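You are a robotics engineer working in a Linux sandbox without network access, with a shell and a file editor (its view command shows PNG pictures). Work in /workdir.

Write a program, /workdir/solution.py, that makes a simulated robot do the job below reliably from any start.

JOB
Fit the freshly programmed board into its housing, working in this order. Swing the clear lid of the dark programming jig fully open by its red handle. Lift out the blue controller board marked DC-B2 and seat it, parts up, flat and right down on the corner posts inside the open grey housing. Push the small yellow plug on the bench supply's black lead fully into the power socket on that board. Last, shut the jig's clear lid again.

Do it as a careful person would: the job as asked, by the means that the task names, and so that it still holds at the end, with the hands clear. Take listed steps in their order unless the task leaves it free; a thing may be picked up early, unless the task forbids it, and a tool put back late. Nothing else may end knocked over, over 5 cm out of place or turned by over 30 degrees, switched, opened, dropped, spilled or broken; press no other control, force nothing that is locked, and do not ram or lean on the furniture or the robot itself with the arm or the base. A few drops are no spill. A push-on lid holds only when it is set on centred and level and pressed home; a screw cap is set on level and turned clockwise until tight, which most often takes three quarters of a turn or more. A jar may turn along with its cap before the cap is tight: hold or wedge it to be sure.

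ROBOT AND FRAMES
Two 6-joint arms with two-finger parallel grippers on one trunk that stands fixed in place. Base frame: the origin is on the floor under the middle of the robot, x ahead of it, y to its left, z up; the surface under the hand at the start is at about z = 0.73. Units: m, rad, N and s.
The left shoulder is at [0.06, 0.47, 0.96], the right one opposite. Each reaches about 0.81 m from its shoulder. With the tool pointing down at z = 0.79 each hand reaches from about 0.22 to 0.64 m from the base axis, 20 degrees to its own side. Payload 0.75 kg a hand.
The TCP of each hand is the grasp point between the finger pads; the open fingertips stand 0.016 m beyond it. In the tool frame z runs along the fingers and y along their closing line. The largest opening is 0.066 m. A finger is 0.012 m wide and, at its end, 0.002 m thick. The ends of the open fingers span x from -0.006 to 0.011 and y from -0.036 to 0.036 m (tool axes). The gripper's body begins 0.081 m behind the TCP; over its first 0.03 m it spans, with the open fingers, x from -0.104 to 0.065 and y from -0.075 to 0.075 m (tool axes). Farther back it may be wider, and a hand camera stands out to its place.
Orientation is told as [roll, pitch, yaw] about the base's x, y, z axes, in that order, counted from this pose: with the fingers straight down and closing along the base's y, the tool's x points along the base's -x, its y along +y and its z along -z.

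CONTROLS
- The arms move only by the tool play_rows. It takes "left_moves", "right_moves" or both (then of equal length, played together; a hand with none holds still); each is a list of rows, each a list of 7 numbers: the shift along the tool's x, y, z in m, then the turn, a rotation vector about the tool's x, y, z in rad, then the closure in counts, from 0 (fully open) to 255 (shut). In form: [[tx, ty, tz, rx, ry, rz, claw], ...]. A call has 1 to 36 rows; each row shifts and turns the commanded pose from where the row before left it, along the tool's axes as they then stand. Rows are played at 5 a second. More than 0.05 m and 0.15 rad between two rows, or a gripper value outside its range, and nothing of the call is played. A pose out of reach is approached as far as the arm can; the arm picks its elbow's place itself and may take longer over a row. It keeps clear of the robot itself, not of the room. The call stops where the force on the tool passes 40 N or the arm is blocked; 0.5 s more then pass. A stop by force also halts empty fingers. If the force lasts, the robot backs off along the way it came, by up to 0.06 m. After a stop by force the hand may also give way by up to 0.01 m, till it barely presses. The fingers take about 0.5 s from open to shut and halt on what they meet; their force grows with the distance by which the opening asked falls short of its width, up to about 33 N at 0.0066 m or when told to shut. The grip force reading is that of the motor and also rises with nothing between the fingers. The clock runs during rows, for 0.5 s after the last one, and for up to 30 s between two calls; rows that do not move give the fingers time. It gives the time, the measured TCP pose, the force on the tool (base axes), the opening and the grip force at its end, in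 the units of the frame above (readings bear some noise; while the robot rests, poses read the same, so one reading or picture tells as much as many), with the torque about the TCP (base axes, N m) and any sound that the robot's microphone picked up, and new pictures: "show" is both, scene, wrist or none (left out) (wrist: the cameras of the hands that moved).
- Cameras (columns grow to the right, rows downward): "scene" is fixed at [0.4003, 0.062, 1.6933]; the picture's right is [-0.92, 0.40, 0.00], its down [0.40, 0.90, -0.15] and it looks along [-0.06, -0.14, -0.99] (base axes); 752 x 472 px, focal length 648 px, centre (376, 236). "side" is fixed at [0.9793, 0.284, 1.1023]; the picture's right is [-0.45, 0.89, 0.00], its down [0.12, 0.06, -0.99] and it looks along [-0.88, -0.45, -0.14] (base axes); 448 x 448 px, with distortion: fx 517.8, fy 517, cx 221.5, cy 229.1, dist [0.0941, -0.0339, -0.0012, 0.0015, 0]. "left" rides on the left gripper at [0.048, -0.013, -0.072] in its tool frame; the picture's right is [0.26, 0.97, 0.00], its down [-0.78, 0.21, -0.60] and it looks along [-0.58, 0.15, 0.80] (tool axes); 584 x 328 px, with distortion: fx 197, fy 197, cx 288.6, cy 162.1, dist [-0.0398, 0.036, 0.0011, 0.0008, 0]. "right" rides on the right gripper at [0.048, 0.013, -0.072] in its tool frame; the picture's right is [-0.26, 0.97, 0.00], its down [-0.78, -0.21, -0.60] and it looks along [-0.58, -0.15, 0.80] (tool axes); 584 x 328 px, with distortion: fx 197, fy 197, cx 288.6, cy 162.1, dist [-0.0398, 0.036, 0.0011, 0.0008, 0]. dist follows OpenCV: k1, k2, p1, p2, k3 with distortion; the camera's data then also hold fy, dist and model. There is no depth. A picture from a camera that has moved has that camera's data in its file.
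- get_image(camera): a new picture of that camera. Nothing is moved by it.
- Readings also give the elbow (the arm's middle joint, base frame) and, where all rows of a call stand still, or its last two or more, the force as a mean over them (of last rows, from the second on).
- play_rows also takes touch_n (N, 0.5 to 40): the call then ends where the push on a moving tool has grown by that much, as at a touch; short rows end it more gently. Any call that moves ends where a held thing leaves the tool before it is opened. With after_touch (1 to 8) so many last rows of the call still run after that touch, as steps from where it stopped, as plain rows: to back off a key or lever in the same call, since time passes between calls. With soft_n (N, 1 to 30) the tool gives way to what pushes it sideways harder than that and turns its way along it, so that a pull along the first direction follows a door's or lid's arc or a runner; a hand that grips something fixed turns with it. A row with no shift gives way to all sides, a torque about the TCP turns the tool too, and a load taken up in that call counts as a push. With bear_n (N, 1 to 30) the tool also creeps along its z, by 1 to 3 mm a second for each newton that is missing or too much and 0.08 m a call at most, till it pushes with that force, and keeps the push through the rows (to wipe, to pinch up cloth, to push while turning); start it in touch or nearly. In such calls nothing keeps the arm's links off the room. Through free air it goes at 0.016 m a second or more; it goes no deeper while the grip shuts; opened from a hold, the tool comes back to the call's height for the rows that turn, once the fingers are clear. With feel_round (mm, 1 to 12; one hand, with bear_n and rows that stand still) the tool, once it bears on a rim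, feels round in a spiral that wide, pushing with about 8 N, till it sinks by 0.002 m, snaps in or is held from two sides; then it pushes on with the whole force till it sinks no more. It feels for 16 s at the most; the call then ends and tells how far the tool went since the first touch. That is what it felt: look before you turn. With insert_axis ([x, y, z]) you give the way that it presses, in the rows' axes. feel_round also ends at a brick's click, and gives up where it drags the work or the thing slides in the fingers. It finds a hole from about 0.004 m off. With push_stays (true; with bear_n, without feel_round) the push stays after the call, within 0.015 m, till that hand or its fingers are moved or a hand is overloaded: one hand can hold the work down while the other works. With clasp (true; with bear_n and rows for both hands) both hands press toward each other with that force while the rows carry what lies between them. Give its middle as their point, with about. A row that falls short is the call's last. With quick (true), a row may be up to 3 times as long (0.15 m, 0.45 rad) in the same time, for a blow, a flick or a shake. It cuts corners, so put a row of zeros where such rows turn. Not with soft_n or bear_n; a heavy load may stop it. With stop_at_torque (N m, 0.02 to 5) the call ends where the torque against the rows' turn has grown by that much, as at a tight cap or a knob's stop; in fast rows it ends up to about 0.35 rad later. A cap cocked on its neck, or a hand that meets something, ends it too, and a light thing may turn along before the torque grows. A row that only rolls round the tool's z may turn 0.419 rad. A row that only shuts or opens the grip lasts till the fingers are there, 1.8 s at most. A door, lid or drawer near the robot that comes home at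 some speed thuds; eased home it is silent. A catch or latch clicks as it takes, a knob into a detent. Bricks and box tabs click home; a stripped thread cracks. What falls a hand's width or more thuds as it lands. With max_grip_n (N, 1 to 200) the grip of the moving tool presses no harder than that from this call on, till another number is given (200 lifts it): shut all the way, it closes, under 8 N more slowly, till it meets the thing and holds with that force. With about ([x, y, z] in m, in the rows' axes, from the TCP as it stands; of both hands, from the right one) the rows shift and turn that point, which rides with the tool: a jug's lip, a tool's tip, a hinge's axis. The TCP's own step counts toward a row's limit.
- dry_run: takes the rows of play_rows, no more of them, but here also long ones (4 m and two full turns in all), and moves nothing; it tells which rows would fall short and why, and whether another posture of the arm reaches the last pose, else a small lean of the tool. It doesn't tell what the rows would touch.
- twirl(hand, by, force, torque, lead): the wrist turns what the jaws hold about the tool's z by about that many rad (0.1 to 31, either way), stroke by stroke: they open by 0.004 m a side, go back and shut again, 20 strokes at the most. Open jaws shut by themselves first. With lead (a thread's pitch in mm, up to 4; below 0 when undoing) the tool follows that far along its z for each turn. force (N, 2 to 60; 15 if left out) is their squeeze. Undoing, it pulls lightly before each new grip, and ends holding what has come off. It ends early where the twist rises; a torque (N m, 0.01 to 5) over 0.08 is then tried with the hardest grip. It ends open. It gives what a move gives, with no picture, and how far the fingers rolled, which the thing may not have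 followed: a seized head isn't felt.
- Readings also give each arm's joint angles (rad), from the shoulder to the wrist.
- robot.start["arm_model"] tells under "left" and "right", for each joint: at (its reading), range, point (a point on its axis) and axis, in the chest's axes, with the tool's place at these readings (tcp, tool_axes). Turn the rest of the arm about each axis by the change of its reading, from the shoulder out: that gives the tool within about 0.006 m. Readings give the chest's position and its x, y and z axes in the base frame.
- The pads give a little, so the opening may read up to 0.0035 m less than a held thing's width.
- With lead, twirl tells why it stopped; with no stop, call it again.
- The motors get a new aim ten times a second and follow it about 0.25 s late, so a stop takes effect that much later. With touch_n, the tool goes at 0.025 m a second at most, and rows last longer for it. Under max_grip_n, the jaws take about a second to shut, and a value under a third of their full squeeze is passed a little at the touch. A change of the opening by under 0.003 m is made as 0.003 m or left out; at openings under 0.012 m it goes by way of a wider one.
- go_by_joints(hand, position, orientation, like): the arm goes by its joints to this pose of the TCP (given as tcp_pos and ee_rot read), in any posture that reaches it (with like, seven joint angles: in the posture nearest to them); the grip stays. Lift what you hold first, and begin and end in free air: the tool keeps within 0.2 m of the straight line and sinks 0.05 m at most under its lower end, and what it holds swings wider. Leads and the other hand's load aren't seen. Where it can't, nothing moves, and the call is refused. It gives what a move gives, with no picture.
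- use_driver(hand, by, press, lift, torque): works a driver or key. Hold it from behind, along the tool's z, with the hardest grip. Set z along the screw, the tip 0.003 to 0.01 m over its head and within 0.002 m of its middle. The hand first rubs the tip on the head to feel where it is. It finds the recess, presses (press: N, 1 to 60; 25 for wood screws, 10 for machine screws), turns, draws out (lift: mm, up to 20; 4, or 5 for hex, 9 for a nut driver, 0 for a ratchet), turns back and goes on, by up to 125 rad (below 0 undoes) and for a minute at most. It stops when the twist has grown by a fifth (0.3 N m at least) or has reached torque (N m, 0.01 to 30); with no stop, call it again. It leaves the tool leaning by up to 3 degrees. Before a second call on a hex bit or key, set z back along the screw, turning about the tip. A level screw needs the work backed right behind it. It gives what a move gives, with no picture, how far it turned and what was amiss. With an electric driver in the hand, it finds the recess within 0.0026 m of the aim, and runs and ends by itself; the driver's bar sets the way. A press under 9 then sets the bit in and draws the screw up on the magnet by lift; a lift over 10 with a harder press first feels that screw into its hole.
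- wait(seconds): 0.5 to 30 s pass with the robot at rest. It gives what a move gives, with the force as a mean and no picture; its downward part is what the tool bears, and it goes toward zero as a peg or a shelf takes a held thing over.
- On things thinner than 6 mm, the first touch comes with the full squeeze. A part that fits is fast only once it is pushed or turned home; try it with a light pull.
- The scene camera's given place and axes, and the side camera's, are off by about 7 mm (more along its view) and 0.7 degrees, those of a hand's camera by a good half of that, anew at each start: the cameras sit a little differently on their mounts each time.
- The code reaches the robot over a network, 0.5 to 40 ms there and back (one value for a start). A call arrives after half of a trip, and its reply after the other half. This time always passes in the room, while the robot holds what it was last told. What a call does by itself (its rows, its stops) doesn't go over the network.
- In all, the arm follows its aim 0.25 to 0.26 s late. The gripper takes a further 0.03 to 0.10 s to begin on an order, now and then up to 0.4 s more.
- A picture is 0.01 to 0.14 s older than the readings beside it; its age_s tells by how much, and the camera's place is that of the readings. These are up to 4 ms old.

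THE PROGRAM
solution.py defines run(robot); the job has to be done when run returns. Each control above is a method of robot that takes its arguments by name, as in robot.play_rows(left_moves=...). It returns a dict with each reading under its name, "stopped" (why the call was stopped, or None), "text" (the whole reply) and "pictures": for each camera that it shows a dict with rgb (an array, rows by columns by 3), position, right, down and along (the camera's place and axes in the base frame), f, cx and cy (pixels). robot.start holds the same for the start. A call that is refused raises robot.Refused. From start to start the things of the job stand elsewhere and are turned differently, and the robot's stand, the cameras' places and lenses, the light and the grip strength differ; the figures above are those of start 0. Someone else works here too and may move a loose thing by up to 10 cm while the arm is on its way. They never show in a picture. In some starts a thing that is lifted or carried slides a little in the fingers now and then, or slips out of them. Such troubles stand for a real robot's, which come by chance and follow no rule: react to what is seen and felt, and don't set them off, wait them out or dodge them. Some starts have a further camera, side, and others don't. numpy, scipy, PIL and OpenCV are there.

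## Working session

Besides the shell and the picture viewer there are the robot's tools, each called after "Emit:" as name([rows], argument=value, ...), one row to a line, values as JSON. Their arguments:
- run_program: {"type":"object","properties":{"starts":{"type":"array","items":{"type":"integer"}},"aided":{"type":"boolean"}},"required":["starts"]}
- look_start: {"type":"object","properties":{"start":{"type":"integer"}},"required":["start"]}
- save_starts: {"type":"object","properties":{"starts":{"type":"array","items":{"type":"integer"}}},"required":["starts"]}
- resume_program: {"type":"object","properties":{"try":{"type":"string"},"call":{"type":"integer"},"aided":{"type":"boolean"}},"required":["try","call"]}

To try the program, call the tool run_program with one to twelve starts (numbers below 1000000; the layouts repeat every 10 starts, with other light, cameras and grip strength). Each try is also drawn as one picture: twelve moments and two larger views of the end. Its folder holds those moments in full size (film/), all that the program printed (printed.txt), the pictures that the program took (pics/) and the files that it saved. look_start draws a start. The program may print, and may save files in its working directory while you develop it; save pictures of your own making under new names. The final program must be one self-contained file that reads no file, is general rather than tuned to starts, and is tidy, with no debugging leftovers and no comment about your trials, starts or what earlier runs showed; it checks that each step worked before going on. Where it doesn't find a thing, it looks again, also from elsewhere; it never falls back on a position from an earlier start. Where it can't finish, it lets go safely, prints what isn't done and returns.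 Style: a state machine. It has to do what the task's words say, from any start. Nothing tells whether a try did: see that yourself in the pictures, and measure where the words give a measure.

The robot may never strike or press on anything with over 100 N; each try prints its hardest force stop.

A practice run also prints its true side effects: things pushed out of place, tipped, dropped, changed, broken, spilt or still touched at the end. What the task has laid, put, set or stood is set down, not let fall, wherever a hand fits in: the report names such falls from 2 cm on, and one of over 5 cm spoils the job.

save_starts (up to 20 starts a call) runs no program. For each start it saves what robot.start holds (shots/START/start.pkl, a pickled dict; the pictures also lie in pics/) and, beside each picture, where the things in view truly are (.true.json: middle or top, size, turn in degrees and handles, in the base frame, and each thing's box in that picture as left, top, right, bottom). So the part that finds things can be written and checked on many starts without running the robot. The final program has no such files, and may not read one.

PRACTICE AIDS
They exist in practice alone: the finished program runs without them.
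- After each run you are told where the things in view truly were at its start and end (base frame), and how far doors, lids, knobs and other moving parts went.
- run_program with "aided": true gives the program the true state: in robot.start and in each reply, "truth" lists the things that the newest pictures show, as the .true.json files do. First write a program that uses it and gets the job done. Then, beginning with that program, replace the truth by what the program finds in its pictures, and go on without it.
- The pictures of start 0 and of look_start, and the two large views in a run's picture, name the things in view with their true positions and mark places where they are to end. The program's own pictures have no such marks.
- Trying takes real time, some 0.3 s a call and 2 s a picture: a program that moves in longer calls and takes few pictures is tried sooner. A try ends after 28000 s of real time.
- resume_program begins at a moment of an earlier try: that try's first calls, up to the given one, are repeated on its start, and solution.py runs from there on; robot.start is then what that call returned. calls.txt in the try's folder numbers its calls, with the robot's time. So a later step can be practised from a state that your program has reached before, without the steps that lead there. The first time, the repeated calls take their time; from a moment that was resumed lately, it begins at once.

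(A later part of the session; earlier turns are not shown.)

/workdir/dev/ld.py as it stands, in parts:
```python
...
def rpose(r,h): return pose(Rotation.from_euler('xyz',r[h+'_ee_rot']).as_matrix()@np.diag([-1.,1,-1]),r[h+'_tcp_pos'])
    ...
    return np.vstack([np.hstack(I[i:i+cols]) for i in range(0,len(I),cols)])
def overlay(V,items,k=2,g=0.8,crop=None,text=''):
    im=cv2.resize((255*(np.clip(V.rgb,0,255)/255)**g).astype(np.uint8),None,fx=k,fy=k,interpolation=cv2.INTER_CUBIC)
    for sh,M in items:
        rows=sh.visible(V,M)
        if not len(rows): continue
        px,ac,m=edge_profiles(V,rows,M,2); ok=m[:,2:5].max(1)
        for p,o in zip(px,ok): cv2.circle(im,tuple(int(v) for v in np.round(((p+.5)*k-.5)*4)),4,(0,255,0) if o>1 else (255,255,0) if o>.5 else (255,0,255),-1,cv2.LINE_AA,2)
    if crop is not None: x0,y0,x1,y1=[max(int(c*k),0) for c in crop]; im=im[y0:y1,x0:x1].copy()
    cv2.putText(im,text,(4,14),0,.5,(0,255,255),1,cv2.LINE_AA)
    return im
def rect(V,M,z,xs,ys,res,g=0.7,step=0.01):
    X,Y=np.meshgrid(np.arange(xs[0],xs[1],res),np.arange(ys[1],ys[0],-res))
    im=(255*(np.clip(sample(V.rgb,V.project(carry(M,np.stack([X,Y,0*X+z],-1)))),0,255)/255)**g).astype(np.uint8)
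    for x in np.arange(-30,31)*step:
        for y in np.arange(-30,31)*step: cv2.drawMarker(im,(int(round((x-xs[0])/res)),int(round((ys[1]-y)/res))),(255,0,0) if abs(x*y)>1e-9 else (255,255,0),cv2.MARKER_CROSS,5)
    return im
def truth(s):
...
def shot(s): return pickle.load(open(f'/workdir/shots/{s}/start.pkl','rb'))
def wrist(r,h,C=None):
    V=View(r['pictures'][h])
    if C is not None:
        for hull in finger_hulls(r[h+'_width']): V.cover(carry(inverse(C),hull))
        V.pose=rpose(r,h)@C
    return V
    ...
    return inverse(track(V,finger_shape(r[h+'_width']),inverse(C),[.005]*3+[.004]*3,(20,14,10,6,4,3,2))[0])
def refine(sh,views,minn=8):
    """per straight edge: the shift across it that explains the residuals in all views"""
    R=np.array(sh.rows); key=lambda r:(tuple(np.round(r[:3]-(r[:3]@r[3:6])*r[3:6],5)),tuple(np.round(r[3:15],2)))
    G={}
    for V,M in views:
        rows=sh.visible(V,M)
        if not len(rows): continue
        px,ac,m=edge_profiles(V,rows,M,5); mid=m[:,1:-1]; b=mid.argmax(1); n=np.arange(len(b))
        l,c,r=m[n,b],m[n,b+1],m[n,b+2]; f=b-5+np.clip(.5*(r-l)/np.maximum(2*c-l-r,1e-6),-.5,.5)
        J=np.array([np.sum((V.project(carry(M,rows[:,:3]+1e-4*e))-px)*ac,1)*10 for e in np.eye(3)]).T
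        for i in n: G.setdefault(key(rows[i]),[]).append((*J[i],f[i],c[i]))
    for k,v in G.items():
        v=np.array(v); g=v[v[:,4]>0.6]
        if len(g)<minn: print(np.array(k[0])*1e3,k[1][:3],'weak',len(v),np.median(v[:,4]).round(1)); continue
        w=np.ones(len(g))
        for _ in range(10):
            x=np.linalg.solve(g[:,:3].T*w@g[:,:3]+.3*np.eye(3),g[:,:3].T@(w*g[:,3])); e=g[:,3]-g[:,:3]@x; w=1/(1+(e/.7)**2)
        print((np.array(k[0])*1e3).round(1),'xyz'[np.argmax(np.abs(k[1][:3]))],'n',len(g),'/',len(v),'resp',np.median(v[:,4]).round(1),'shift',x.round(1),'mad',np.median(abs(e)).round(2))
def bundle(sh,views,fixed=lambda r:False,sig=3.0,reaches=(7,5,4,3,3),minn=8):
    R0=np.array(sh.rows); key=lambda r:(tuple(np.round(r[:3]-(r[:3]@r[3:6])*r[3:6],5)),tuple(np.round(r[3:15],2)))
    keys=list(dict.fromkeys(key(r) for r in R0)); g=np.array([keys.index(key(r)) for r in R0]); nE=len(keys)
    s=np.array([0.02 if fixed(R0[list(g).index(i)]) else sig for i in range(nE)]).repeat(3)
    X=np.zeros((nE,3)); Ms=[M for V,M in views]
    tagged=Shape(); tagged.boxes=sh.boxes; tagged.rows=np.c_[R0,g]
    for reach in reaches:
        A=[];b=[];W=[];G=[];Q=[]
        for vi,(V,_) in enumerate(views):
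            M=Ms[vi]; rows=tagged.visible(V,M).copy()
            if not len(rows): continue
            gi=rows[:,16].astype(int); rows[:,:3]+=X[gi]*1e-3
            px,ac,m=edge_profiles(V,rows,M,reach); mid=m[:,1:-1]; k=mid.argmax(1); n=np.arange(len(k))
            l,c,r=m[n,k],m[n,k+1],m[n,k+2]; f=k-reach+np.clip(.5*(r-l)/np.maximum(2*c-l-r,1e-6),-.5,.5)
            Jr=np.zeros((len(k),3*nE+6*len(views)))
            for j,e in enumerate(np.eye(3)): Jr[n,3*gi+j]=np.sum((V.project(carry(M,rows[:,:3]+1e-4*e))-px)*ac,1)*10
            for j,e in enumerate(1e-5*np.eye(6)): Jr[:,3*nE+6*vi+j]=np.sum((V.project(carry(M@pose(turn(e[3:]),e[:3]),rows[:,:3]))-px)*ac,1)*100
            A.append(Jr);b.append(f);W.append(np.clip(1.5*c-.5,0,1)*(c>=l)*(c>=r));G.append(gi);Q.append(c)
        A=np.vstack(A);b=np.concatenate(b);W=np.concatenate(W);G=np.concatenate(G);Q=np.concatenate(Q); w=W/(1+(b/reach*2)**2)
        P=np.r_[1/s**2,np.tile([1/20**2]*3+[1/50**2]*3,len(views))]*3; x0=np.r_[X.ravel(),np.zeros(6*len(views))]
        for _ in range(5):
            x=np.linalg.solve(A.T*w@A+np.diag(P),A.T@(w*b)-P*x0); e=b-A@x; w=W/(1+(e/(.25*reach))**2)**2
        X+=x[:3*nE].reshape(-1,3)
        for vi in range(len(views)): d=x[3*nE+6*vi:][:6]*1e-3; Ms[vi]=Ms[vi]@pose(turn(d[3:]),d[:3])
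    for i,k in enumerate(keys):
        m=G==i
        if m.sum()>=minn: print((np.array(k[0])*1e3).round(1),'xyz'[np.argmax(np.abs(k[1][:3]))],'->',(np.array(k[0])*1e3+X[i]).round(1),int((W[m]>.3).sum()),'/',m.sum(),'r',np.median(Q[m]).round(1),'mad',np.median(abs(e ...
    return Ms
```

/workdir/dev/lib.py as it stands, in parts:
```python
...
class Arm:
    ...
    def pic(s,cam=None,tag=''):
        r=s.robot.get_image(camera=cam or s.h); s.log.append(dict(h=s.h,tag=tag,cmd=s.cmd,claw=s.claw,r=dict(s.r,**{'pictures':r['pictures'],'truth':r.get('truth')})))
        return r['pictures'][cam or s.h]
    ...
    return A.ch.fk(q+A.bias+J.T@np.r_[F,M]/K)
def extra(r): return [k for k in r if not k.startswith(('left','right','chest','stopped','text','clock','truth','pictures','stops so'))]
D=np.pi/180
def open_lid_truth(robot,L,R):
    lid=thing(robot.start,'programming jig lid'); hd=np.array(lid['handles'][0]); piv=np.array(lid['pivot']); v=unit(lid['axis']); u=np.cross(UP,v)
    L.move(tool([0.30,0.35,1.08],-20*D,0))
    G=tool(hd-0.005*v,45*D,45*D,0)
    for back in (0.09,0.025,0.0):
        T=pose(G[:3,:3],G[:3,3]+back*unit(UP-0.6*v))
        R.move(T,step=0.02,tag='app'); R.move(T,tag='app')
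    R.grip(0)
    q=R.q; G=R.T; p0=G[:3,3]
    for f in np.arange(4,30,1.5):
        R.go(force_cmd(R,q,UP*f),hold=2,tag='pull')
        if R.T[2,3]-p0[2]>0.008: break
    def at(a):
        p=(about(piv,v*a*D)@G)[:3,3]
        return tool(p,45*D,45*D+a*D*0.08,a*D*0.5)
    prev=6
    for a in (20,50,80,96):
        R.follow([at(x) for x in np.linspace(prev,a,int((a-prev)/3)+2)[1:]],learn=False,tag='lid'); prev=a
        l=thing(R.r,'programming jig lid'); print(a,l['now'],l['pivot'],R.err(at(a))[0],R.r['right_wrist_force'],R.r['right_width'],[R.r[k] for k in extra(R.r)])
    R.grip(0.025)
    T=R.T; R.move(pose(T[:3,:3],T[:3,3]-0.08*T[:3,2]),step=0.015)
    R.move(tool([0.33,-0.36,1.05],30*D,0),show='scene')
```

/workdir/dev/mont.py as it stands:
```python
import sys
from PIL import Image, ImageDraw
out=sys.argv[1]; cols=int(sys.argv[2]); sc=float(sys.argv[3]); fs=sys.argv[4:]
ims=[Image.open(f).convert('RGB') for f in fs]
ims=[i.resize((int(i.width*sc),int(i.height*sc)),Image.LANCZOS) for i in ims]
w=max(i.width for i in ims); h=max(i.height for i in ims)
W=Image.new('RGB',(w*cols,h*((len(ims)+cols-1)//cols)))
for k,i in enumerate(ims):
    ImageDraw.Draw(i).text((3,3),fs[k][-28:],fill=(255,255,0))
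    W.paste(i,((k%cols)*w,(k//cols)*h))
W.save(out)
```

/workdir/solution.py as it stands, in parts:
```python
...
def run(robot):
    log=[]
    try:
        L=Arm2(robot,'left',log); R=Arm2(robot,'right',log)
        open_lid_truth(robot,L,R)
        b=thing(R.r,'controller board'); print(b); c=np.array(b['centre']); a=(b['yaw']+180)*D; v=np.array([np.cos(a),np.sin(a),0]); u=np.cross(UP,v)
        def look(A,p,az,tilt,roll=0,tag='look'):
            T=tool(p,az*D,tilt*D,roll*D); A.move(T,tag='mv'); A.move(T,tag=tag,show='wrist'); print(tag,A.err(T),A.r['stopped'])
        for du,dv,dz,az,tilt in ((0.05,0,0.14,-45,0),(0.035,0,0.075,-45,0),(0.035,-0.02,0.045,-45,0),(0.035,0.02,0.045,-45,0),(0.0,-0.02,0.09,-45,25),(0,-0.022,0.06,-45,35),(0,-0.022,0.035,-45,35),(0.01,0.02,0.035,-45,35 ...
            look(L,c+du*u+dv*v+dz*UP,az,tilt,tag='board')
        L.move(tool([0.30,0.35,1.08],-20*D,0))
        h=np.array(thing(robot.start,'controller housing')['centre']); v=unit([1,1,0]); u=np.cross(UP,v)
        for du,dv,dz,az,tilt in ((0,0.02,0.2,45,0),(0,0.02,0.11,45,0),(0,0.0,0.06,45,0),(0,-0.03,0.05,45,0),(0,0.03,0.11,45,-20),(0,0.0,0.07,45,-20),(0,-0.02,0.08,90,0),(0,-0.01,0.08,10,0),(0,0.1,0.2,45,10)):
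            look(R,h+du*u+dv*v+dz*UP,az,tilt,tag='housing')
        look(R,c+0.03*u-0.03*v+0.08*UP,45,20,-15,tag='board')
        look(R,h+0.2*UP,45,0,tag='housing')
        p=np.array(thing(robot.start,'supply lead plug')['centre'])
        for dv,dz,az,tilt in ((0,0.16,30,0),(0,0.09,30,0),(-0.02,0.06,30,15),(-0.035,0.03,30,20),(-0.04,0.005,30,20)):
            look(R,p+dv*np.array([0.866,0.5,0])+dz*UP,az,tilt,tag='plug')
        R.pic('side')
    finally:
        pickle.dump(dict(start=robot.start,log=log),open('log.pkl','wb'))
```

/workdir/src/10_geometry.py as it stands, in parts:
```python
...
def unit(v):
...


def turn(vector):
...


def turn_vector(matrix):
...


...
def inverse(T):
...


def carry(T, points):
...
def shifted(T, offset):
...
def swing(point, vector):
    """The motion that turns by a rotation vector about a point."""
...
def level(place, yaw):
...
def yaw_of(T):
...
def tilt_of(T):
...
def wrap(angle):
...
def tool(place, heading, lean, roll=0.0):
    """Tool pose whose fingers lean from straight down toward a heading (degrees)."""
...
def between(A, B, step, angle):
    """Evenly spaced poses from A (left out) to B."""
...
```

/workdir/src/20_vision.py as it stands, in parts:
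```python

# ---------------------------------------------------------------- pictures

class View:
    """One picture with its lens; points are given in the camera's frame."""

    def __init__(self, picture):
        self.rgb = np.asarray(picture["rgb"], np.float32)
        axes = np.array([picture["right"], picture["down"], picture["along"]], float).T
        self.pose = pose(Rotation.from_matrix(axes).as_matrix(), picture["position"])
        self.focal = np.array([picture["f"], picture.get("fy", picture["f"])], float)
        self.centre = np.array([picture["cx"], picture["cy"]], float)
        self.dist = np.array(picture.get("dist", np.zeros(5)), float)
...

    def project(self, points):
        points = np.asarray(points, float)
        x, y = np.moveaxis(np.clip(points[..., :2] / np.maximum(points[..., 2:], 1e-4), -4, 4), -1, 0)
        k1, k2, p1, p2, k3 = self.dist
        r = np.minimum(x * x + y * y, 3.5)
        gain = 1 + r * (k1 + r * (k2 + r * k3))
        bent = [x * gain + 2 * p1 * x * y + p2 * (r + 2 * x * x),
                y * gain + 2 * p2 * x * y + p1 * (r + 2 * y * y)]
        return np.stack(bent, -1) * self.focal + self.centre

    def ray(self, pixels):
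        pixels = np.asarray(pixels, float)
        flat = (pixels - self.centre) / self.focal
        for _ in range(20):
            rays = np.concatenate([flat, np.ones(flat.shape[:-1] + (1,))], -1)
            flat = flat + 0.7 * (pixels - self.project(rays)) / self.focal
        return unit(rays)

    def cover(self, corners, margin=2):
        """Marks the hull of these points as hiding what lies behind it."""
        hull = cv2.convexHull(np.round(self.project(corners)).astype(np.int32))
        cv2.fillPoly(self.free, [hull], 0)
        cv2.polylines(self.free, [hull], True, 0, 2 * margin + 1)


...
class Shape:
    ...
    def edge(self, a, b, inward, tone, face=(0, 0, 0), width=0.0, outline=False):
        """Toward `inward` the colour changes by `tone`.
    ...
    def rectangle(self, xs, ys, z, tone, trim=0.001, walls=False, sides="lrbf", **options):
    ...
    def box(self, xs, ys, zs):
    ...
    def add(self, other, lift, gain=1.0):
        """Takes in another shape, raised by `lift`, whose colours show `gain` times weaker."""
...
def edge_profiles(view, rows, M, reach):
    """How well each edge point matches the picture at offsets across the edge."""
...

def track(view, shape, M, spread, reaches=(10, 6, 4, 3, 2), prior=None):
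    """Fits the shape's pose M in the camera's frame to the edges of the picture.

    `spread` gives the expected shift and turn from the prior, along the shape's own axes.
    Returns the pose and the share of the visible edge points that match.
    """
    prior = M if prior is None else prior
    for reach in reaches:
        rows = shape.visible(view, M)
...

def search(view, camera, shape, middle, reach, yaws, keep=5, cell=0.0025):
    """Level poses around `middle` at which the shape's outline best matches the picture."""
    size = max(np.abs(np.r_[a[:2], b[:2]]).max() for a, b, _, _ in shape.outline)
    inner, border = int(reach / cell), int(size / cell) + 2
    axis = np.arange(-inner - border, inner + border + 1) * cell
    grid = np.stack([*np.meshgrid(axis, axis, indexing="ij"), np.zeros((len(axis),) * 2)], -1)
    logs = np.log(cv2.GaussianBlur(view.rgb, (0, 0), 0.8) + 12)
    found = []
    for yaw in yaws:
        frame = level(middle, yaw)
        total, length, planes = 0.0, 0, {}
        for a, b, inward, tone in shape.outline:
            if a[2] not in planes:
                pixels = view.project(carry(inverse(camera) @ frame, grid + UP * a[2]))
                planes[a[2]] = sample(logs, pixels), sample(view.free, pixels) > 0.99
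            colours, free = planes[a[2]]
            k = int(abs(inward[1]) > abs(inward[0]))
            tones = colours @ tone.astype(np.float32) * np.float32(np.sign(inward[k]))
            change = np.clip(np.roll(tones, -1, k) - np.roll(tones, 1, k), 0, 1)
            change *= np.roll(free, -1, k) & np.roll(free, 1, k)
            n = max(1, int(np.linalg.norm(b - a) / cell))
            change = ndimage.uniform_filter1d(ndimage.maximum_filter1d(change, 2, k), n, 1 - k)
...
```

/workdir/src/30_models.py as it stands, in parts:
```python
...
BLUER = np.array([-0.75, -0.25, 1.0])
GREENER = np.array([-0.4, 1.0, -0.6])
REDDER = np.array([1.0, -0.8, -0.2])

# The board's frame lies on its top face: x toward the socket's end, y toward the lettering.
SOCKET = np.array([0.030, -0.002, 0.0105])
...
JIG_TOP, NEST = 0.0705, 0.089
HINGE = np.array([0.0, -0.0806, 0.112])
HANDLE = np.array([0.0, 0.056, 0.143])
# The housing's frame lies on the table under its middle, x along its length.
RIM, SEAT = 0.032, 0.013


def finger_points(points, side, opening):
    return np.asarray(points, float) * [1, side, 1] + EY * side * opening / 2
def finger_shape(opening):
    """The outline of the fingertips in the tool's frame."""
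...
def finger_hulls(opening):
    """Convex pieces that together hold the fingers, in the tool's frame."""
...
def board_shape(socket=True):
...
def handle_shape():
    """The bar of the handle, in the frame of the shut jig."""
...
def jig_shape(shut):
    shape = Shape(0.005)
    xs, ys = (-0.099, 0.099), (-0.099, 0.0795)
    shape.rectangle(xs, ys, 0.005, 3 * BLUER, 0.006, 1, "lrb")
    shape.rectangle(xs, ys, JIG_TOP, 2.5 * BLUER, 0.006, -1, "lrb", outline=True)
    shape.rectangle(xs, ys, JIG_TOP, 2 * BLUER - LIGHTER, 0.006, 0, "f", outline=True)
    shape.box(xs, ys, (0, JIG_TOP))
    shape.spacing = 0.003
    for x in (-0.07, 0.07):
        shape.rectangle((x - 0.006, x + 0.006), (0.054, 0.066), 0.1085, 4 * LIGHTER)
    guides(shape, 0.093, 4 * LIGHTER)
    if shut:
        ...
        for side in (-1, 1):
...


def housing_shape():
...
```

```bash
cd /workdir; python3 - <<'E'
p='src/20_vision.py'; s=open(p).read()
a=s.index('def track('); b=s.index('def search(')
s=s[:a]+'''def edge_matches(view, shape, T, reach):
    """For each visible edge point: its place, the nearest matching edge and that one's strength."""
    M = inverse(view.pose) @ T
    rows = shape.visible(view, M)
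    if len(rows) < 4:
        return None
    pixels, across, match = edge_profiles(view, rows, M, reach)
    offsets = np.arange(-reach, reach + 1)
    left, middle, right = match[:, :-2], match[:, 1:-1], match[:, 2:]
    merit = np.tanh(0.5 * middle) * ((middle >= left) & (middle > right)) * np.exp(-0.3 * (offsets / reach) ** 2)
    best = np.arange(len(rows)), merit.argmax(1)
    bend = np.maximum(2 * middle[best] - left[best] - right[best], 1e-6)
    found = offsets[best[1]] + np.clip(0.5 * (right[best] - left[best]) / bend, -0.5, 0.5)
    strength = np.clip(1.5 * middle[best] - 0.5, 0, 1) * (merit[best] > 0)

    def misses(trial):
        seen = view.project(carry(inverse(view.pose) @ trial, rows[:, :3]))
        return found - np.sum((seen - pixels) * across, 1)

    return misses, strength


def track(views, shape, T, spread, reaches=(10, 6, 4, 3, 2), prior=None):
    """Fits the shape's pose to the edges in the pictures.

    `spread` gives the expected shift and turn from the prior, along the shape's own axes.
    Returns the pose and the share of the visible edge points that match.
    """
    prior = T if prior is None else prior
    firm = 1 / np.asarray(spread, float) ** 2
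    for reach in reaches:
        matches = [match for view in views if (match := edge_matches(view, shape, T, reach))]
        if not matches:
            return T, 0.0
        strength = np.concatenate([weights for _, weights in matches])
        for _ in range(3):
            miss, *nudged = (np.concatenate([misses(T @ pose(turn(e[3:]), e[:3])) for misses, _ in matches])
                             for e in 1e-5 * np.eye(7, 6, -1))
            J = (miss - np.array(nudged)).T / 1e-5
            weight = strength / (1 + (miss / (0.3 * reach)) ** 2) ** 2 / (0.5 + 0.3 * reach) ** 2
            off = inverse(T) @ prior
            pull = np.r_[off[:3, 3], turn_vector(off[:3, :3])]
            step = np.linalg.solve(J.T * weight @ J + np.diag(firm), J.T @ (weight * miss) + firm * pull)
            T = T @ pose(turn(step[3:]), step[:3])
    return T, float(np.sum(strength * np.exp(-0.5 * (miss / 1.2) ** 2)) / max(len(miss), 30))


'''+s[b:]
s=s.replace("def search(view, camera, shape,","def search(view, shape,").replace("inverse(camera) @ frame","inverse(view.pose) @ frame")
s=s.replace('''        hull = cv2.convexHull(np.round(self.project(corners)).astype(np.int32))
''','''        hull = cv2.convexHull(np.round(self.project(carry(inverse(self.pose), corners))).astype(np.int32))
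''').replace('"""One picture with its lens; points are given in the camera\'s frame."""','"""One picture with its lens and the camera\'s pose in the room."""')
s=s.replace("    def project(self, points):\n",'    def project(self, points):\n        """Pixels of points that are given in the camera\'s frame."""\n')
s=s.replace("    def ray(self, pixels):\n",'    def ray(self, pixels):\n        """Directions in the room in which these pixels look."""\n').replace("        return unit(rays)\n","        return unit(rays) @ self.pose[:3, :3].T\n")
s=s.replace("Marks the hull of these points as","Marks the hull of these points in the room as")
open(p,'w').write(s)
p='src/30_models.py'; s=open(p).read()
s=s.replace('shape.rectangle(xs, ys, 0.005, 3 * BLUER, 0.006, 1, "lrb")','shape.rectangle((-0.095, 0.095), (-0.094, 0.075), 0.005, 3 * BLUER, 0.006, 1, "lrb")').replace("shape.box(xs, ys, (0, JIG_TOP))","shape.box(xs, ys, (0.02, JIG_TOP))")
s=s.replace("for x in (-0.07, 0.07):","for x in (-0.0715, 0.0715):").replace("0.1085, 4","0.1075, 4").replace("0.056, 0.143]","0.056, 0.1425]")
s+='''

class PlugShape(Shape):
    """The plug's round yellow body; its frame lies at the barrel's tip, z toward the lead."""

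    def __init__(self):
        super().__init__(0.0012)
        angles = np.arange(16) * np.pi / 8
        self.skin = np.array([(r * np.cos(a), r * np.sin(a), z) for z, r in PLUG_PROFILE for a in angles])

    def visible(self, view, M):
        seen = carry(M, self.skin)
        flat = (seen[:, :2] / np.maximum(seen[:, 2:], 1e-3)).astype(np.float32)
        corners = self.skin[cv2.convexHull(flat, returnPoints=False).ravel()]
        self.rows = []
        for a, b in zip(corners, np.roll(corners, 1, 0)):
            self.edge(a, b, unit(self.skin.mean(0) - (a + b) / 2), 3 * YELLOWER)
        return super().visible(view, M)
'''
s=s.replace("REDDER = np.array([1.0, -0.8, -0.2])\n","REDDER = np.array([1.0, -0.8, -0.2])\nYELLOWER = np.array([0.2, 0.8, -1.0])\n")
s=s.replace("RIM, SEAT = 0.032, 0.013\n","RIM, SEAT = 0.032, 0.013\n# The plug's yellow body as (height over the barrel's tip, radius).\nPLUG_PROFILE = [(0.007, 0.005), (0.009, 0.0057), (0.027, 0.0057), (0.036, 0.0035)]\n")
open(p,'w').write(s)
E
cat > src/40_arm.py <<'E'

# ---------------------------------------------------------------- the arms

class Chain:
    """The kinematics of one arm."""

    def __init__(self, start, name):
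        model = start["arm_model"][name]
        chest = pose(Rotation.from_matrix(np.array(start["chest axes"]).T).as_matrix(), start["chest position"])
        self.used = [0, 1, 3, 4, 5, 6]
        self.zero = np.array(model["at"])[self.used]
        self.limits = np.array(model["range"])[self.used]
        self.points = carry(chest, np.array(model["point"])[self.used])
        self.axes = unit(np.array(model["axis"])[self.used]) @ chest[:3, :3].T
        self.tip = chest @ pose(Rotation.from_matrix(np.array(model["tool_axes"]).T).as_matrix(), model["tcp"])
        self.shoulder = self.points[1]

    def forward(self, q):
        """The tool's pose and its Jacobian."""
        T, points, axes = np.eye(4), [], []
        for point, axis, R in zip(self.points, self.axes, turn(self.axes * (q - self.zero)[:, None])):
            points.append(carry(T, point))
            axes.append(T[:3, :3] @ axis)
            T = T @ pose(R, point - R @ point)
        T = T @ self.tip
        return T, np.vstack([np.cross(axes, T[:3, 3] - np.array(points)).T, np.array(axes).T])

    def solve(self, T, q):
        """Joint angles near q for a pose, and by how much they miss it."""
        scale = np.array([1, 1, 1, 0.2, 0.2, 0.2])
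        for _ in range(60):
            now, J = self.forward(q)
            miss = scale * np.r_[T[:3, 3] - now[:3, 3], turn_vector(T[:3, :3] @ now[:3, :3].T)]
            if np.linalg.norm(miss) < 3e-5:
                break
            J = J * scale[:, None]
            step = np.linalg.solve(J.T @ J + 2e-5 * np.eye(6), J.T @ miss)
            q = np.clip(q + step * min(1, 0.3 / max(abs(step).max(), 1e-9)), *self.limits.T)
        return q, np.linalg.norm(miss)

    def strain(self, poses):
        """0 for poses that the arm holds at ease; it grows near the ends of its reach and ranges."""
        worst = 0.0
        for T in poses:
            q, miss = self.solve(T, self.zero)
            stretch = np.linalg.norm(T[:3, 3] - 0.2 * T[:3, 2] - self.shoulder)
            room = np.minimum(q - self.limits[:, 0], self.limits[:, 1] - q).min()
            worst = max(worst, 1000 * miss + max(0, (stretch - 0.56) / 0.02) ** 2
                        + max(0, (0.08 - room) / 0.04) + max(0, (0.35 - q[4]) / 0.1))
        return worst


class Hand:
    """One arm with its gripper and camera.

    Poses are true ones: what the camera has shown of the readings' error is allowed for. The
    joints are soft and stick, so each is led by its friction band and by the load it is to bear.
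    """

    BAND = np.array([3.0, 21.0, 5.0, 3.5, 4.0, 3.5]) * 1e-3
    STIFFNESS = np.array([50.0, 130.0, 230.0, 10.4, 37.0, 10.4])
    WIDEST = 0.066

    def __init__(self, robot, name):
        self.robot, self.name, self.reply = robot, name, robot.start
        self.chain = Chain(robot.start, name)
        self.command, self.claw = self.read, 0
        self.sag = np.array([0, -5.0, -2.0, 0, 0, 0]) * 1e-3
        self.twist, self.rise = np.eye(3), 0.0
        self.mount, self.mount_match = None, 0.0

    @property
    def read(self):
        R = Rotation.from_euler("xyz", self.reply[self.name + "_ee_rot"]).as_matrix()
        return pose(R @ np.diag([-1.0, 1.0, -1.0]), self.reply[self.name + "_tcp_pos"])

    @property
    def pose(self):
        return pose(self.twist @ self.read[:3, :3], self.read[:3, 3] + UP * self.rise)

    @property
    def place(self):
        return self.pose[:3, 3]

    @property
    def joints(self):
        return self.chain.solve(self.read, np.array(self.reply[self.name + "_joint angles"])[self.chain.used])[0]

    @property
    def opening(self):
        return self.reply[self.name + "_width"]

    def as_read(self, T):
        return pose(self.twist.T @ T[:3, :3], T[:3, 3] - UP * self.rise)

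    def play(self, commands, **options):
        """Sends these commanded poses as rows. Returns False if the call was stopped."""
        path = [self.command]
        for T in commands:
            path += between(path[-1], T, 0.048, 0.145)
        for first in range(1, len(path), 36):
            steps = [inverse(A) @ B for A, B in zip(path[first - 1:], path[first:first + 36])]
            rows = [[*map(float, D[:3, 3]), *map(float, turn_vector(D[:3, :3])), self.claw] for D in steps]
            self.reply = self.robot.play_rows(**{self.name + "_moves": rows}, **options)
            if self.reply["stopped"]:
                self.command = self.read
                return False
            self.command = path[first + len(rows) - 1]
        return True

    def follow(self, poses, force=(0, 0, 0), free=True, hold=1):
        """Goes through the poses, pushing with a force; in free air it learns the joints' sag."""
        q = first = self.joints
        rest, way = q.copy(), np.zeros(6)
        aim = self.chain.solve(self.command, q)[0]
        commands = []
        for T in poses:
            q = self.chain.solve(self.as_read(T), q)[0]
            load = self.chain.forward(q)[1][:3].T @ np.asarray(force, float) / self.STIFFNESS
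            moves = abs(q - rest) > 0.0006
            if not free:
                moves[:] = True
            way = np.where(moves, np.clip((q - rest + load) / 0.0006, -1, 1), way)
            if not commands:
                commands.append(np.where(moves, rest + self.sag + load + 0.8 * way * self.BAND, aim))
            aim = np.where(moves, q + self.sag + load + way * self.BAND, aim)
            rest = np.where(moves, q, rest)
            commands.append(aim)
        done = self.play([self.chain.forward(c)[0] for c in commands + [aim] * hold])
        if done and free:
            q = self.joints
            gain = np.where(abs(q - first) > 0.001, 0.6, 0.4) * (way != 0)
            self.sag += gain * np.clip(aim - q - way * self.BAND - self.sag, -0.02, 0.02)
        return done

    def move(self, T, step=0.03, **options):
        return self.follow(between(self.pose, T, step, 0.1), **options)

    def miss(self, T, point=(0, 0, 0)):
        """How far a point of the tool is from its place at T, and the turn to T."""
        return (carry(T, point) - carry(self.pose, point),
                np.linalg.norm(turn_vector(T[:3, :3] @ self.pose[:3, :3].T)))

    def settle(self, T, within=0.0012, tries=3, step=0.02):
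        for _ in range(tries):
            shift, angle = self.miss(T)
            if np.linalg.norm(shift) < within and angle < 12 * within:
                return True
            self.move(T, step)
        return False

    def relax(self):
        """Takes the load off the joints where the hand stands."""
        self.play([self.chain.forward(self.joints + self.sag)[0]] * 2)

    def grip(self, opening):
        self.claw = int(round(255 * (1 - opening / self.WIDEST)))
        self.play([self.command] * 4)

    def calibrate(self, picture):
        """Finds the camera's place on the hand from where it sees the fingertips."""
        view = View(picture)
        given = inverse(self.read) @ view.pose
        view.pose = np.eye(4)
        for reach in (20, 30, 12):
            M, match = track([view], finger_shape(self.opening), inverse(given), [0.005] * 3 + [0.004] * 3,
                             (reach, 14, 10, 6, 4, 3, 2))
            if self.mount is None or match > self.mount_match:
                self.mount, self.mount_match = inverse(M), match

    def view(self):
        picture = self.robot.get_image(camera=self.name)["pictures"][self.name]
        if self.mount_match < 0.8 and self.opening > 0.06:
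            self.calibrate(picture)
        view = View(picture)
        view.pose = self.pose @ self.mount
        self.hide(view)
        return view

    def hide(self, view):
        for hull in finger_hulls(self.opening):
            view.cover(carry(self.pose, hull))

    def agree(self, view, seen, height, yaw=None):
        """Corrects the hand's pose by a thing that is known to lie level at a height.

        Returns the thing's pose. With a yaw, the thing is taken to be turned that way.
        """
        if yaw is None or abs(wrap(yaw - yaw_of(seen))) > 8 * DEG:
            yaw = yaw_of(seen)
        R = turn(UP * yaw) @ seen[:3, :3].T
        place = self.place + R @ (seen[:3, 3] - self.place)
        self.twist, self.rise = R @ self.twist, self.rise + height - place[2]
        view.pose = self.pose @ self.mount
        return level([*place[:2], height], yaw)

E
cat > src/50_job.py <<'E'

# ---------------------------------------------------------------- the job

def lid_pose(jig, angle):
    """Where the shut lid's frame (that of the jig) has got to at an angle in degrees."""
    return jig @ swing(HINGE, EX * angle * DEG)


def find(view, shape, guess, reach, turns, spread, least=0.5):
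    """The best match of a level shape near a guess, or None."""
    best, match = track([view], shape, guess, spread, (14, 10, 6, 4, 3, 2))
    if match < 0.7:
        cell = 0.0025 if reach < 0.08 else 0.004
        for T in search(view, shape, guess[:3, 3], reach, yaw_of(guess) + np.array(turns) * DEG, cell=cell):
            T, score = track([view], shape, T, spread, (8, 5, 4, 3, 2))
            if score > match:
                best, match = T, score
    return best if match >= least else None


class Job:
    ROUGH = [0.02, 0.02, 0.02, 0.07, 0.07, 0.07]
    FINE = [0.01, 0.01, 0.006, 0.02, 0.02, 0.04]

    def __init__(self, robot):
        self.robot = robot
        self.hands = [Hand(robot, "left"), Hand(robot, "right")]
        self.jig = self.housing = self.board = self.plug = None
        self.shapes = {"shut": jig_shape(True), "open": jig_shape(False), "housing": housing_shape(),
                       "board": board_shape(), "handle": handle_shape(), "plug": PlugShape(),
                       "loaded": jig_shape(False).add(board_shape(), NEST)}

    def park(self, hand):
        side = np.sign(hand.chain.shoulder[1])
        hand.move(tool([0.31, 0.36 * side, 1.07], -25 * side, 0), 0.04)

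    def scene(self):
        return View(self.robot.get_image(camera="scene")["pictures"]["scene"])

    def sight(self, hand, name, guess, spread, reach=0.05):
        view = hand.view()
        seen = find(view, self.shapes[name], guess, reach, (-14, -7, 0, 7, 14), spread)
        self.last = view
        return None if seen is None else hand.agree(view, seen, guess[2, 3], yaw_of(guess))

    def survey(self):
        for hand in self.hands:
            hand.calibrate(self.robot.start["pictures"][hand.name])
            self.park(hand)
        view = self.scene()
        middle, spread = level([0.45, 0, TABLE], 0), [0.02, 0.02, 0.008, 0.012, 0.012, 0.1]
        jig = find(view, self.shapes["shut"], middle, 0.35, np.arange(0, 360, 7.5), spread)
        housing = find(view, self.shapes["housing"], middle, 0.35, np.arange(0, 180, 7.5), spread, 0.6)
        self.jig = level([*jig[:2, 3], TABLE], yaw_of(jig))
        yaw = yaw_of(jig) + wrap(2 * (yaw_of(housing) - yaw_of(jig))) / 2
        self.housing = level([*housing[:2, 3], TABLE], yaw)
        return "open_lid"

    def handle_grip(self, angle, lean):
        place = carry(lid_pose(self.jig, angle), HANDLE - 0.005 * EX)
        return tool(place, yaw_of(self.jig) / DEG, lean + 0.08 * angle, 0.5 * angle)

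    def lid_angle(self, hand):
        arm, shut = carry(inverse(self.jig), hand.place) - HINGE, HANDLE - HINGE
        return (np.arctan2(arm[2], arm[1]) - np.arctan2(shut[2], shut[1])) / DEG

    def open_lid(self):
        hand = self.hands[1]
        lean = self.lid_lean = min(range(30, 56, 3), key=lambda lean: 0.05 * lean + hand.chain.strain(
            [self.handle_grip(angle, lean) for angle in (0, 45, 95)]))
        back = self.jig[:3, :3] @ unit(UP - 0.6 * EX)
        hand.move(shifted(self.handle_grip(0, lean - 15), 0.11 * back - 0.03 * self.jig[:3, 1]))
        self.jig = self.sight(hand, "shut", self.jig, self.ROUGH)
        hand.grip(0.03)
        hand.settle(shifted(self.handle_grip(0, lean), 0.04 * back), 0.003, 2)
        self.jig = self.sight(hand, "shut", self.jig, self.FINE)
        hand.settle(self.handle_grip(0, lean), 0.002)
        hand.view()
        hand.grip(0)
        held = hand.pose
        for force in np.arange(1, 22, 1.5):
            hand.follow([held], UP * force, free=False, hold=2)
            if hand.place[2] - held[2, 3] > 0.01:
                break
        angle = self.lid_angle(hand)
        for end in (35, 65, 95):
            hand.follow([self.handle_grip(a, lean) for a in np.arange(angle + 3, end + 3, 3)], free=False)
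            angle = end
        hand.follow([self.handle_grip(96, lean)], -1.5 * self.jig[:3, 1], free=False, hold=3)
        hand.relax()
        hand.grip(0.03)
        hand.view()
        hand.move(shifted(hand.pose, -0.04 * hand.pose[:3, 2]), 0.012)
        hand.view()
        hand.move(shifted(hand.pose, -0.05 * hand.pose[:3, 2]), 0.02)
        hand.view()
        self.park(hand)
        hand.grip(hand.WIDEST)
        self.scene()
        return "take_board"

    @staticmethod
    def socket_grip(board, lean):
        drop = 0.016 * np.cos(lean * DEG) + 0.008 * np.sin(lean * DEG)
        ahead = 0.0125 * np.sin(lean * DEG) - 0.0035 * np.cos(lean * DEG)
        return board @ tool([SOCKET[0], SOCKET[1] + ahead, drop + 0.0015], -90, lean)

    def take_board(self):
        hand = self.hands[0]
        seat = shifted(self.housing, UP * SEAT)
        lean = self.board_lean = min(range(0, 46, 3), key=lambda lean: 0.05 * lean + hand.chain.strain(
            [self.socket_grip(T, lean) for T in (shifted(self.jig, UP * NEST), seat, shifted(seat, UP * 0.11))]))
        hand.move(self.jig @ tool([0, 0.05, NEST + 0.11], -90, 10))
        self.jig = self.sight(hand, "loaded", self.jig, self.ROUGH)
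        self.board = shifted(self.jig, UP * NEST)
        hand.grip(0.024)
        for height in (0.035, 0.014, 0.0):
            hand.settle(shifted(self.socket_grip(self.board, lean), UP * height), 0.0012 + 0.04 * height)
            self.board = self.sight(hand, "board", self.board, self.FINE, 0.02)
        hand.grip(0)
        hand.view()
        self.held = inverse(hand.pose) @ self.board
        hand.move(shifted(hand.pose, UP * 0.04), 0.008)
        self.held = inverse(hand.pose) @ track([hand.view()], self.shapes["board"], hand.pose @ self.held,
                                               [0.003] * 3 + [0.05] * 3)[0]
        return "seat_board"

    def seat_board(self):
        hand = self.hands[0]
        over = shifted(self.housing, UP * (hand.pose @ self.held)[2, 3] - UP * TABLE)
        front = self.housing[:3, 1]
        hand.move(shifted(over, 0.035 * front) @ inverse(self.held), 0.02)
        for height, aside in ((0.08, 0.035), (0.05, 0.02), (0.03, 0), (0.012, 0), (0.009, 0)):
            hand.settle(shifted(self.housing, UP * (SEAT + height) + aside * front) @ inverse(self.held),
                        0.001 + 0.03 * height)
            view = hand.view()
            self.held = inverse(hand.pose) @ track([view], self.shapes["board"], hand.pose @ self.held,
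                                                   [0.001] * 3 + [0.02] * 3, (6, 4, 3, 2))[0]
            view.cover(carry(hand.pose @ self.held, [(x, y, z) for x in (-0.05, 0.05) for y in (-0.035, 0.035)
                                                     for z in (-0.002, 0)]))
            seen = find(view, self.shapes["housing"], self.housing, 0.03, (-7, 0, 7), self.FINE)
            if seen is not None:
                self.housing = hand.agree(view, seen, TABLE, yaw_of(self.housing))
        hand.move(shifted(self.housing, UP * (SEAT - 0.003)) @ inverse(self.held), 0.004, free=False)
        hand.view()
        hand.relax()
        hand.grip(0.024)
        hand.view()
        hand.move(shifted(hand.pose, UP * 0.05), 0.012)
        hand.grip(hand.WIDEST)
        hand.view()
        hand.move(self.housing @ tool([0.0, 0.06, 0.13], -90, 20))
        hand.view()
        return None

    def run(self, state="survey"):
        while state:
            state = getattr(self, state)()


def run(robot):
    Job(robot).run()
E
cat > dev/tail.py <<'E'

# ================= dev harness
import pickle, os, time, traceback, json
np.set_printoptions(precision=1,suppress=True,linewidth=200)
exec(open('/workdir/dev/draw.py').read())
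_F=open('dbg.txt','w'); _S=dict(n=0,truth={},pics=0,t0=time.time())
def dbg(*a): print(*a,file=_F,flush=True)
class _Rob:
    def __init__(s,r): s.r=r; s.start=r.start; s.Refused=r.Refused; s.log=[]; s.up(r.start)
    def up(s,r):
        for t in r.get('truth') or []:
            if 'centre' in t: _S['truth'][t['name']]=t
    def __getattr__(s,k):
        def f(**kw):
            r=getattr(s.r,k)(**kw); _S['n']+=1; s.up(r); s.log.append((_S['n'],k,kw,r))
            ex=[(x,r[x]) for x in r if not x.startswith(('left','right','chest','stopped','text','clock','truth','pictures','stops so','taken'))]
            if r.get('stopped') or ex: dbg('  !',_S['n'],k,r.get('stopped'),ex)
            if k=='get_image' and r.get('truth'): dbg('   T',_tr(r['truth']))
            return r
        return f
def _tr(T):
    o=[]
    for t in T:
        n={'programming jig lid':'lid','controller board':'brd','controller housing':'hou','supply lead plug':'plg','programming jig':'jig'}.get(t['name'])
        if n=='lid': o.append(f"lid {t['now']}")
        elif n and 'centre' in t: o.append(f"{n} {','.join(str(int(round(1e3*c))) for c in t['centre'])} y{t['yaw']:.0f} t{t['tilt']}")
    return ' | '.join(sorted(o))
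def _jig(T): return f"{T[:3,3]*1e3} y{yaw_of(T)/DEG:.1f} t{tilt_of(T)/DEG:.1f}"
_follow=Hand.follow
def _f(s,poses,force=(0,0,0),free=True,**k):
    r=_follow(s,poses,force,free,**k); d,a=s.miss(poses[-1])
    dbg(_S['n'],s.name[0],'at',s.place*1e3,'miss',d*1e3,f'{a/DEG:.1f}','' if free else f'F{np.array(force,float)} read {np.array(s.reply[s.name+"_wrist_force"])}',f'w{s.opening*1e3:.1f}'); return r
Hand.follow=_f
_grip=Hand.grip
def _g(s,*a,**k): r=_grip(s,*a,**k); dbg(_S['n'],s.name[0],'grip',a,f'w{s.opening*1e3:.1f}',s.reply[s.name+'_grip_force']); return r
Hand.grip=_g
_agree=Hand.agree
def _a(s,*a,**k): r=_agree(s,*a,**k); dbg('   agree',s.name[0],_jig(r),'twist',turn_vector(s.twist)/DEG,f'rise {s.rise*1e3:.1f}'); return r
Hand.agree=_a
_VI=View.__init__; _views=[]
def _vi(s,p): _VI(s,p); s.n=_S['n']; s.fits={}; _views.append(s)
View.__init__=_vi
_track=track
def track(views,shape,*a,**k):
    T,m=_track(views,shape,*a,**k)
    for v in views:
        if m>=v.fits.get(id(shape),(0,0,-1))[2] or len(views)>1: v.fits[id(shape)]=(shape,inverse(v.pose)@T,m,v.free.copy()>0)
    return T,m
def _flush():
    os.makedirs('ov',exist_ok=True)
    for v in _views:
        try: save(f'ov/{v.n:03d}.jpg',overlay(v,[(f[0],f[1],f[3]) for f in v.fits.values()],1.5,text=f'{v.n} '+' '.join(f'{f[2]:.2f}' for f in v.fits.values())))
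        except Exception as e: dbg('ov',e)
    dbg('scores',*[f'{v.n}:'+'/'.join(f'{f[2]:.2f}' for f in v.fits.values()) for v in _views if v.fits]); _views.clear()
def run(robot):
    rob=_Rob(robot); cfg=json.load(open('/workdir/dev/cfg.json')); state='survey'
    if cfg.get('resume'):
        job,state,_S['n']=pickle.load(open(cfg['resume'],'rb')); old=job; rob.start=dict(old['start'],**robot.start); job=Job(rob)
        for h,d in zip(job.hands,old['hands']): h.__dict__.update(d)
        job.__dict__.update({k:(job.hands[v[1]] if isinstance(v,tuple) and v[:1]==('hand',) else v) for k,v in old['job'].items()}); state=cfg.get('state') or state
    else: job=Job(rob)
    def wrap_(name):
        f=getattr(job,name)
        def g():
            keep={k:(('hand',job.hands.index(v)) if isinstance(v,Hand) else v) for k,v in job.__dict__.items() if k not in('robot','hands','shapes','last') and not callable(v) and not isinstance(v,View)}
            pickle.dump((dict(start={k:v for k,v in rob.start.items() if k!='pictures'},job=keep,hands=[{k:v for k,v in h.__dict__.items() if k not in('robot','chain')} for h in job.hands]),name,_S['n']),open(f'st_{_S["n"]}_{name}.pkl','wb'))
            dbg('==',name,_S['n']); _S.setdefault('seq',[]).append(f"{name}@{_S['n']}")
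            if name==cfg.get('stop'): raise KeyboardInterrupt
            return f()
        setattr(job,name,g)
    for name in cfg['states']:
        if hasattr(job,name): wrap_(name)
    try: job.run(state)
    except KeyboardInterrupt: pass
    except Exception: dbg(traceback.format_exc()); print(traceback.format_exc()[-500:])
    print(*_S.get('seq',[])); _flush()
    if cfg.get('log'): pickle.dump(dict(start=robot.start,log=rob.log),open('log.pkl','wb'))
E
cat > dev/draw.py <<'E'
def save(f,img): cv2.imwrite(f,np.clip(img,0,255).astype(np.uint8)[...,::-1])
def overlay(V,items,k=2,g=0.8,crop=None,text=''):
    im=cv2.resize((255*(np.clip(V.rgb,0,255)/255)**g).astype(np.uint8),None,fx=k,fy=k,interpolation=cv2.INTER_CUBIC)
    for sh,M,*fr in items:
        if fr: V.free=fr[0].astype(np.float32)
        rows=sh.visible(V,M)
        if not len(rows): continue
        px,ac,m=edge_profiles(V,rows,M,2); ok=m[:,2:5].max(1)
        for p,o in zip(px,ok): cv2.circle(im,tuple(int(v) for v in np.round(((p+.5)*k-.5)*4)),4,(0,255,0) if o>1 else (255,255,0) if o>.5 else (255,0,255),-1,cv2.LINE_AA,2)
    if crop is not None: x0,y0,x1,y1=[max(int(c*k),0) for c in crop]; im=im[y0:y1,x0:x1].copy()
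    cv2.putText(im,text,(4,18),0,.65,(0,255,255),2,cv2.LINE_AA)
    return im
E
python3 - <<'E'
p='/workdir/dev/ld.py'; s=open(p).read()
a=s.index('def overlay('); b=s.index('def rect(')
s=s[:a]+"exec(open('/workdir/dev/draw.py').read())\n"+s[b:]
a=s.index('def wrist('); b=s.index('def refine(')
s=s[:a]+'''def wrist(r,h,C):
    V=View(r['pictures'][h]); V.pose=rpose(r,h)@C
    for hull in finger_hulls(r[h+'_width']): V.cover(carry(rpose(r,h),hull))
    return V
def calib(r,h):
    V=View(r['pictures'][h]); C=inverse(rpose(r,h))@V.pose; V.pose=np.eye(4)
    return inverse(track([V],finger_shape(r[h+'_width']),inverse(C),[.005]*3+[.004]*3,(20,14,10,6,4,3,2))[0])
def runlog(run):
    """call number -> last readings merged with that call's pictures"""
    d=pickle.load(open(f'/workdir/runs/{run}/log.pkl','rb')); last=d['start']; out={0:last}
    for n,k,kw,r in d['log']:
        last=dict(last,**r); out[n]=last
    return out
'''+s[s.index('def bundle('):]
open(p,'w').write(s)
E
cat > dev/build.sh <<'E'
#!/bin/bash
# build.sh final | build.sh '{"stop":..., "resume":...}'
cd /workdir
if [ "$1" = final ]; then cat src/*.py > solution.py; else
cat src/*.py dev/tail.py > solution.py
python3 - "$1" <<'P'
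import json,sys
c=dict(log=True,states="survey open_lid check_open take_board seat_board check_board take_plug push_plug check_plug shut_lid check_shut finish give_up".split()); c.update(json.loads(sys.argv[1] or '{}')); json.dump(c,open('dev/cfg.json','w'))
P
fi
python3 -m py_compile solution.py
E
cat > dev/ov.sh <<'E'
#!/bin/bash
# ov.sh run cols scale n...
r=$1; c=$2; s=$3; shift 3; f=""; for n in "$@"; do f="$f /workdir/runs/$r/ov/$(printf %03d $n).jpg"; done
[ -z "$f" ] && f=$(ls /workdir/runs/$r/ov/*.jpg)
python3 /workdir/dev/mont.py /workdir/view/a.png $c $s $f
E
sed -i 's/    ImageDraw.Draw(i).text.*/    if "\/ov\/" not in fs[k]: ImageDraw.Draw(i).text((3,3),fs[k][-28:],fill=(255,255,0))/' dev/mont.py
chmod +x dev/*.sh; dev/build.sh
python3 - <<'E'
exec(open('/workdir/dev/ld.py').read())
class R: start=shot(1)
j=Job(R)
for s in (0,1,3,6):
    T=truth(s); j.jig=level(np.r_[T['controller board']['centre'][:2],TABLE],45*DEG); j.housing=level(np.r_[T['controller housing']['centre'][:2],TABLE],45*DEG); seat=shifted(j.housing,UP*SEAT)
    print(s,[round(j.hands[1].chain.strain([j.handle_grip(a,l) for a in (0,45,95)]),1) for l in range(30,58,3)])
    print(s,[round(j.hands[0].chain.strain([j.socket_grip(T,l) for T in (shifted(j.jig,UP*NEST),seat,shifted(seat,UP*.11))]),1) for l in range(15,48,3)])
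E
```

```text
0 [np.float64(0.6), np.float64(0.1), np.float64(0.0), np.float64(0.0), np.float64(0.0), np.float64(0.0), np.float64(0.1), np.float64(0.8), np.float64(1.4), np.float64(1.9)]
0 [np.float64(158.8), np.float64(48.0), np.float64(4.1), np.float64(2.3), np.float64(1.0), np.float64(0.2), np.float64(0.0), np.float64(0.0), np.float64(0.6), np.float64(1.5), np.float64(2.3)]
1 [np.float64(64.1), np.float64(20.8), np.float64(5.3), np.float64(3.0), np.float64(1.7), np.float64(0.8), np.float64(0.3), np.float64(0.0), np.float64(0.3), np.float64(1.2)]
1 [np.float64(44.4), np.float64(3.9), np.float64(2.1), np.float64(0.8), np.float64(0.2), np.float64(0.0), np.float64(0.0), np.float64(0.0), np.float64(0.2), np.float64(1.1), np.float64(1.8)]
3 [np.float64(0.0), np.float64(0.0), np.float64(0.0), np.float64(0.0), np.float64(0.0), np.float64(0.5), np.float64(1.0), np.float64(1.4), np.float64(1.7), np.float64(1.8)]
3 [np.float64(104.5), np.float64(172.8), np.float64(57.0), np.float64(25.6), np.float64(3.3), np.float64(1.7), np.float64(0.7), np.float64(0.1), np.float64(0.6), np.float64(1.5), np.float64(2.3)]
6 [np.float64(52.4), np.float64(32.8), np.float64(31.9), np.float64(12.7), np.float64(4.0), np.float64(2.3), np.float64(1.2), np.float64(0.5), np.float64(0.9), np.float64(1.7)]
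6 [np.float64(144.0), np.float64(102.3), np.float64(130.1), np.float64(182.1), np.float64(59.3), np.float64(41.2), np.float64(3.9), np.float64(1.6), np.float64(0.6), np.float64(0.1), np.float64(0.6)]
```

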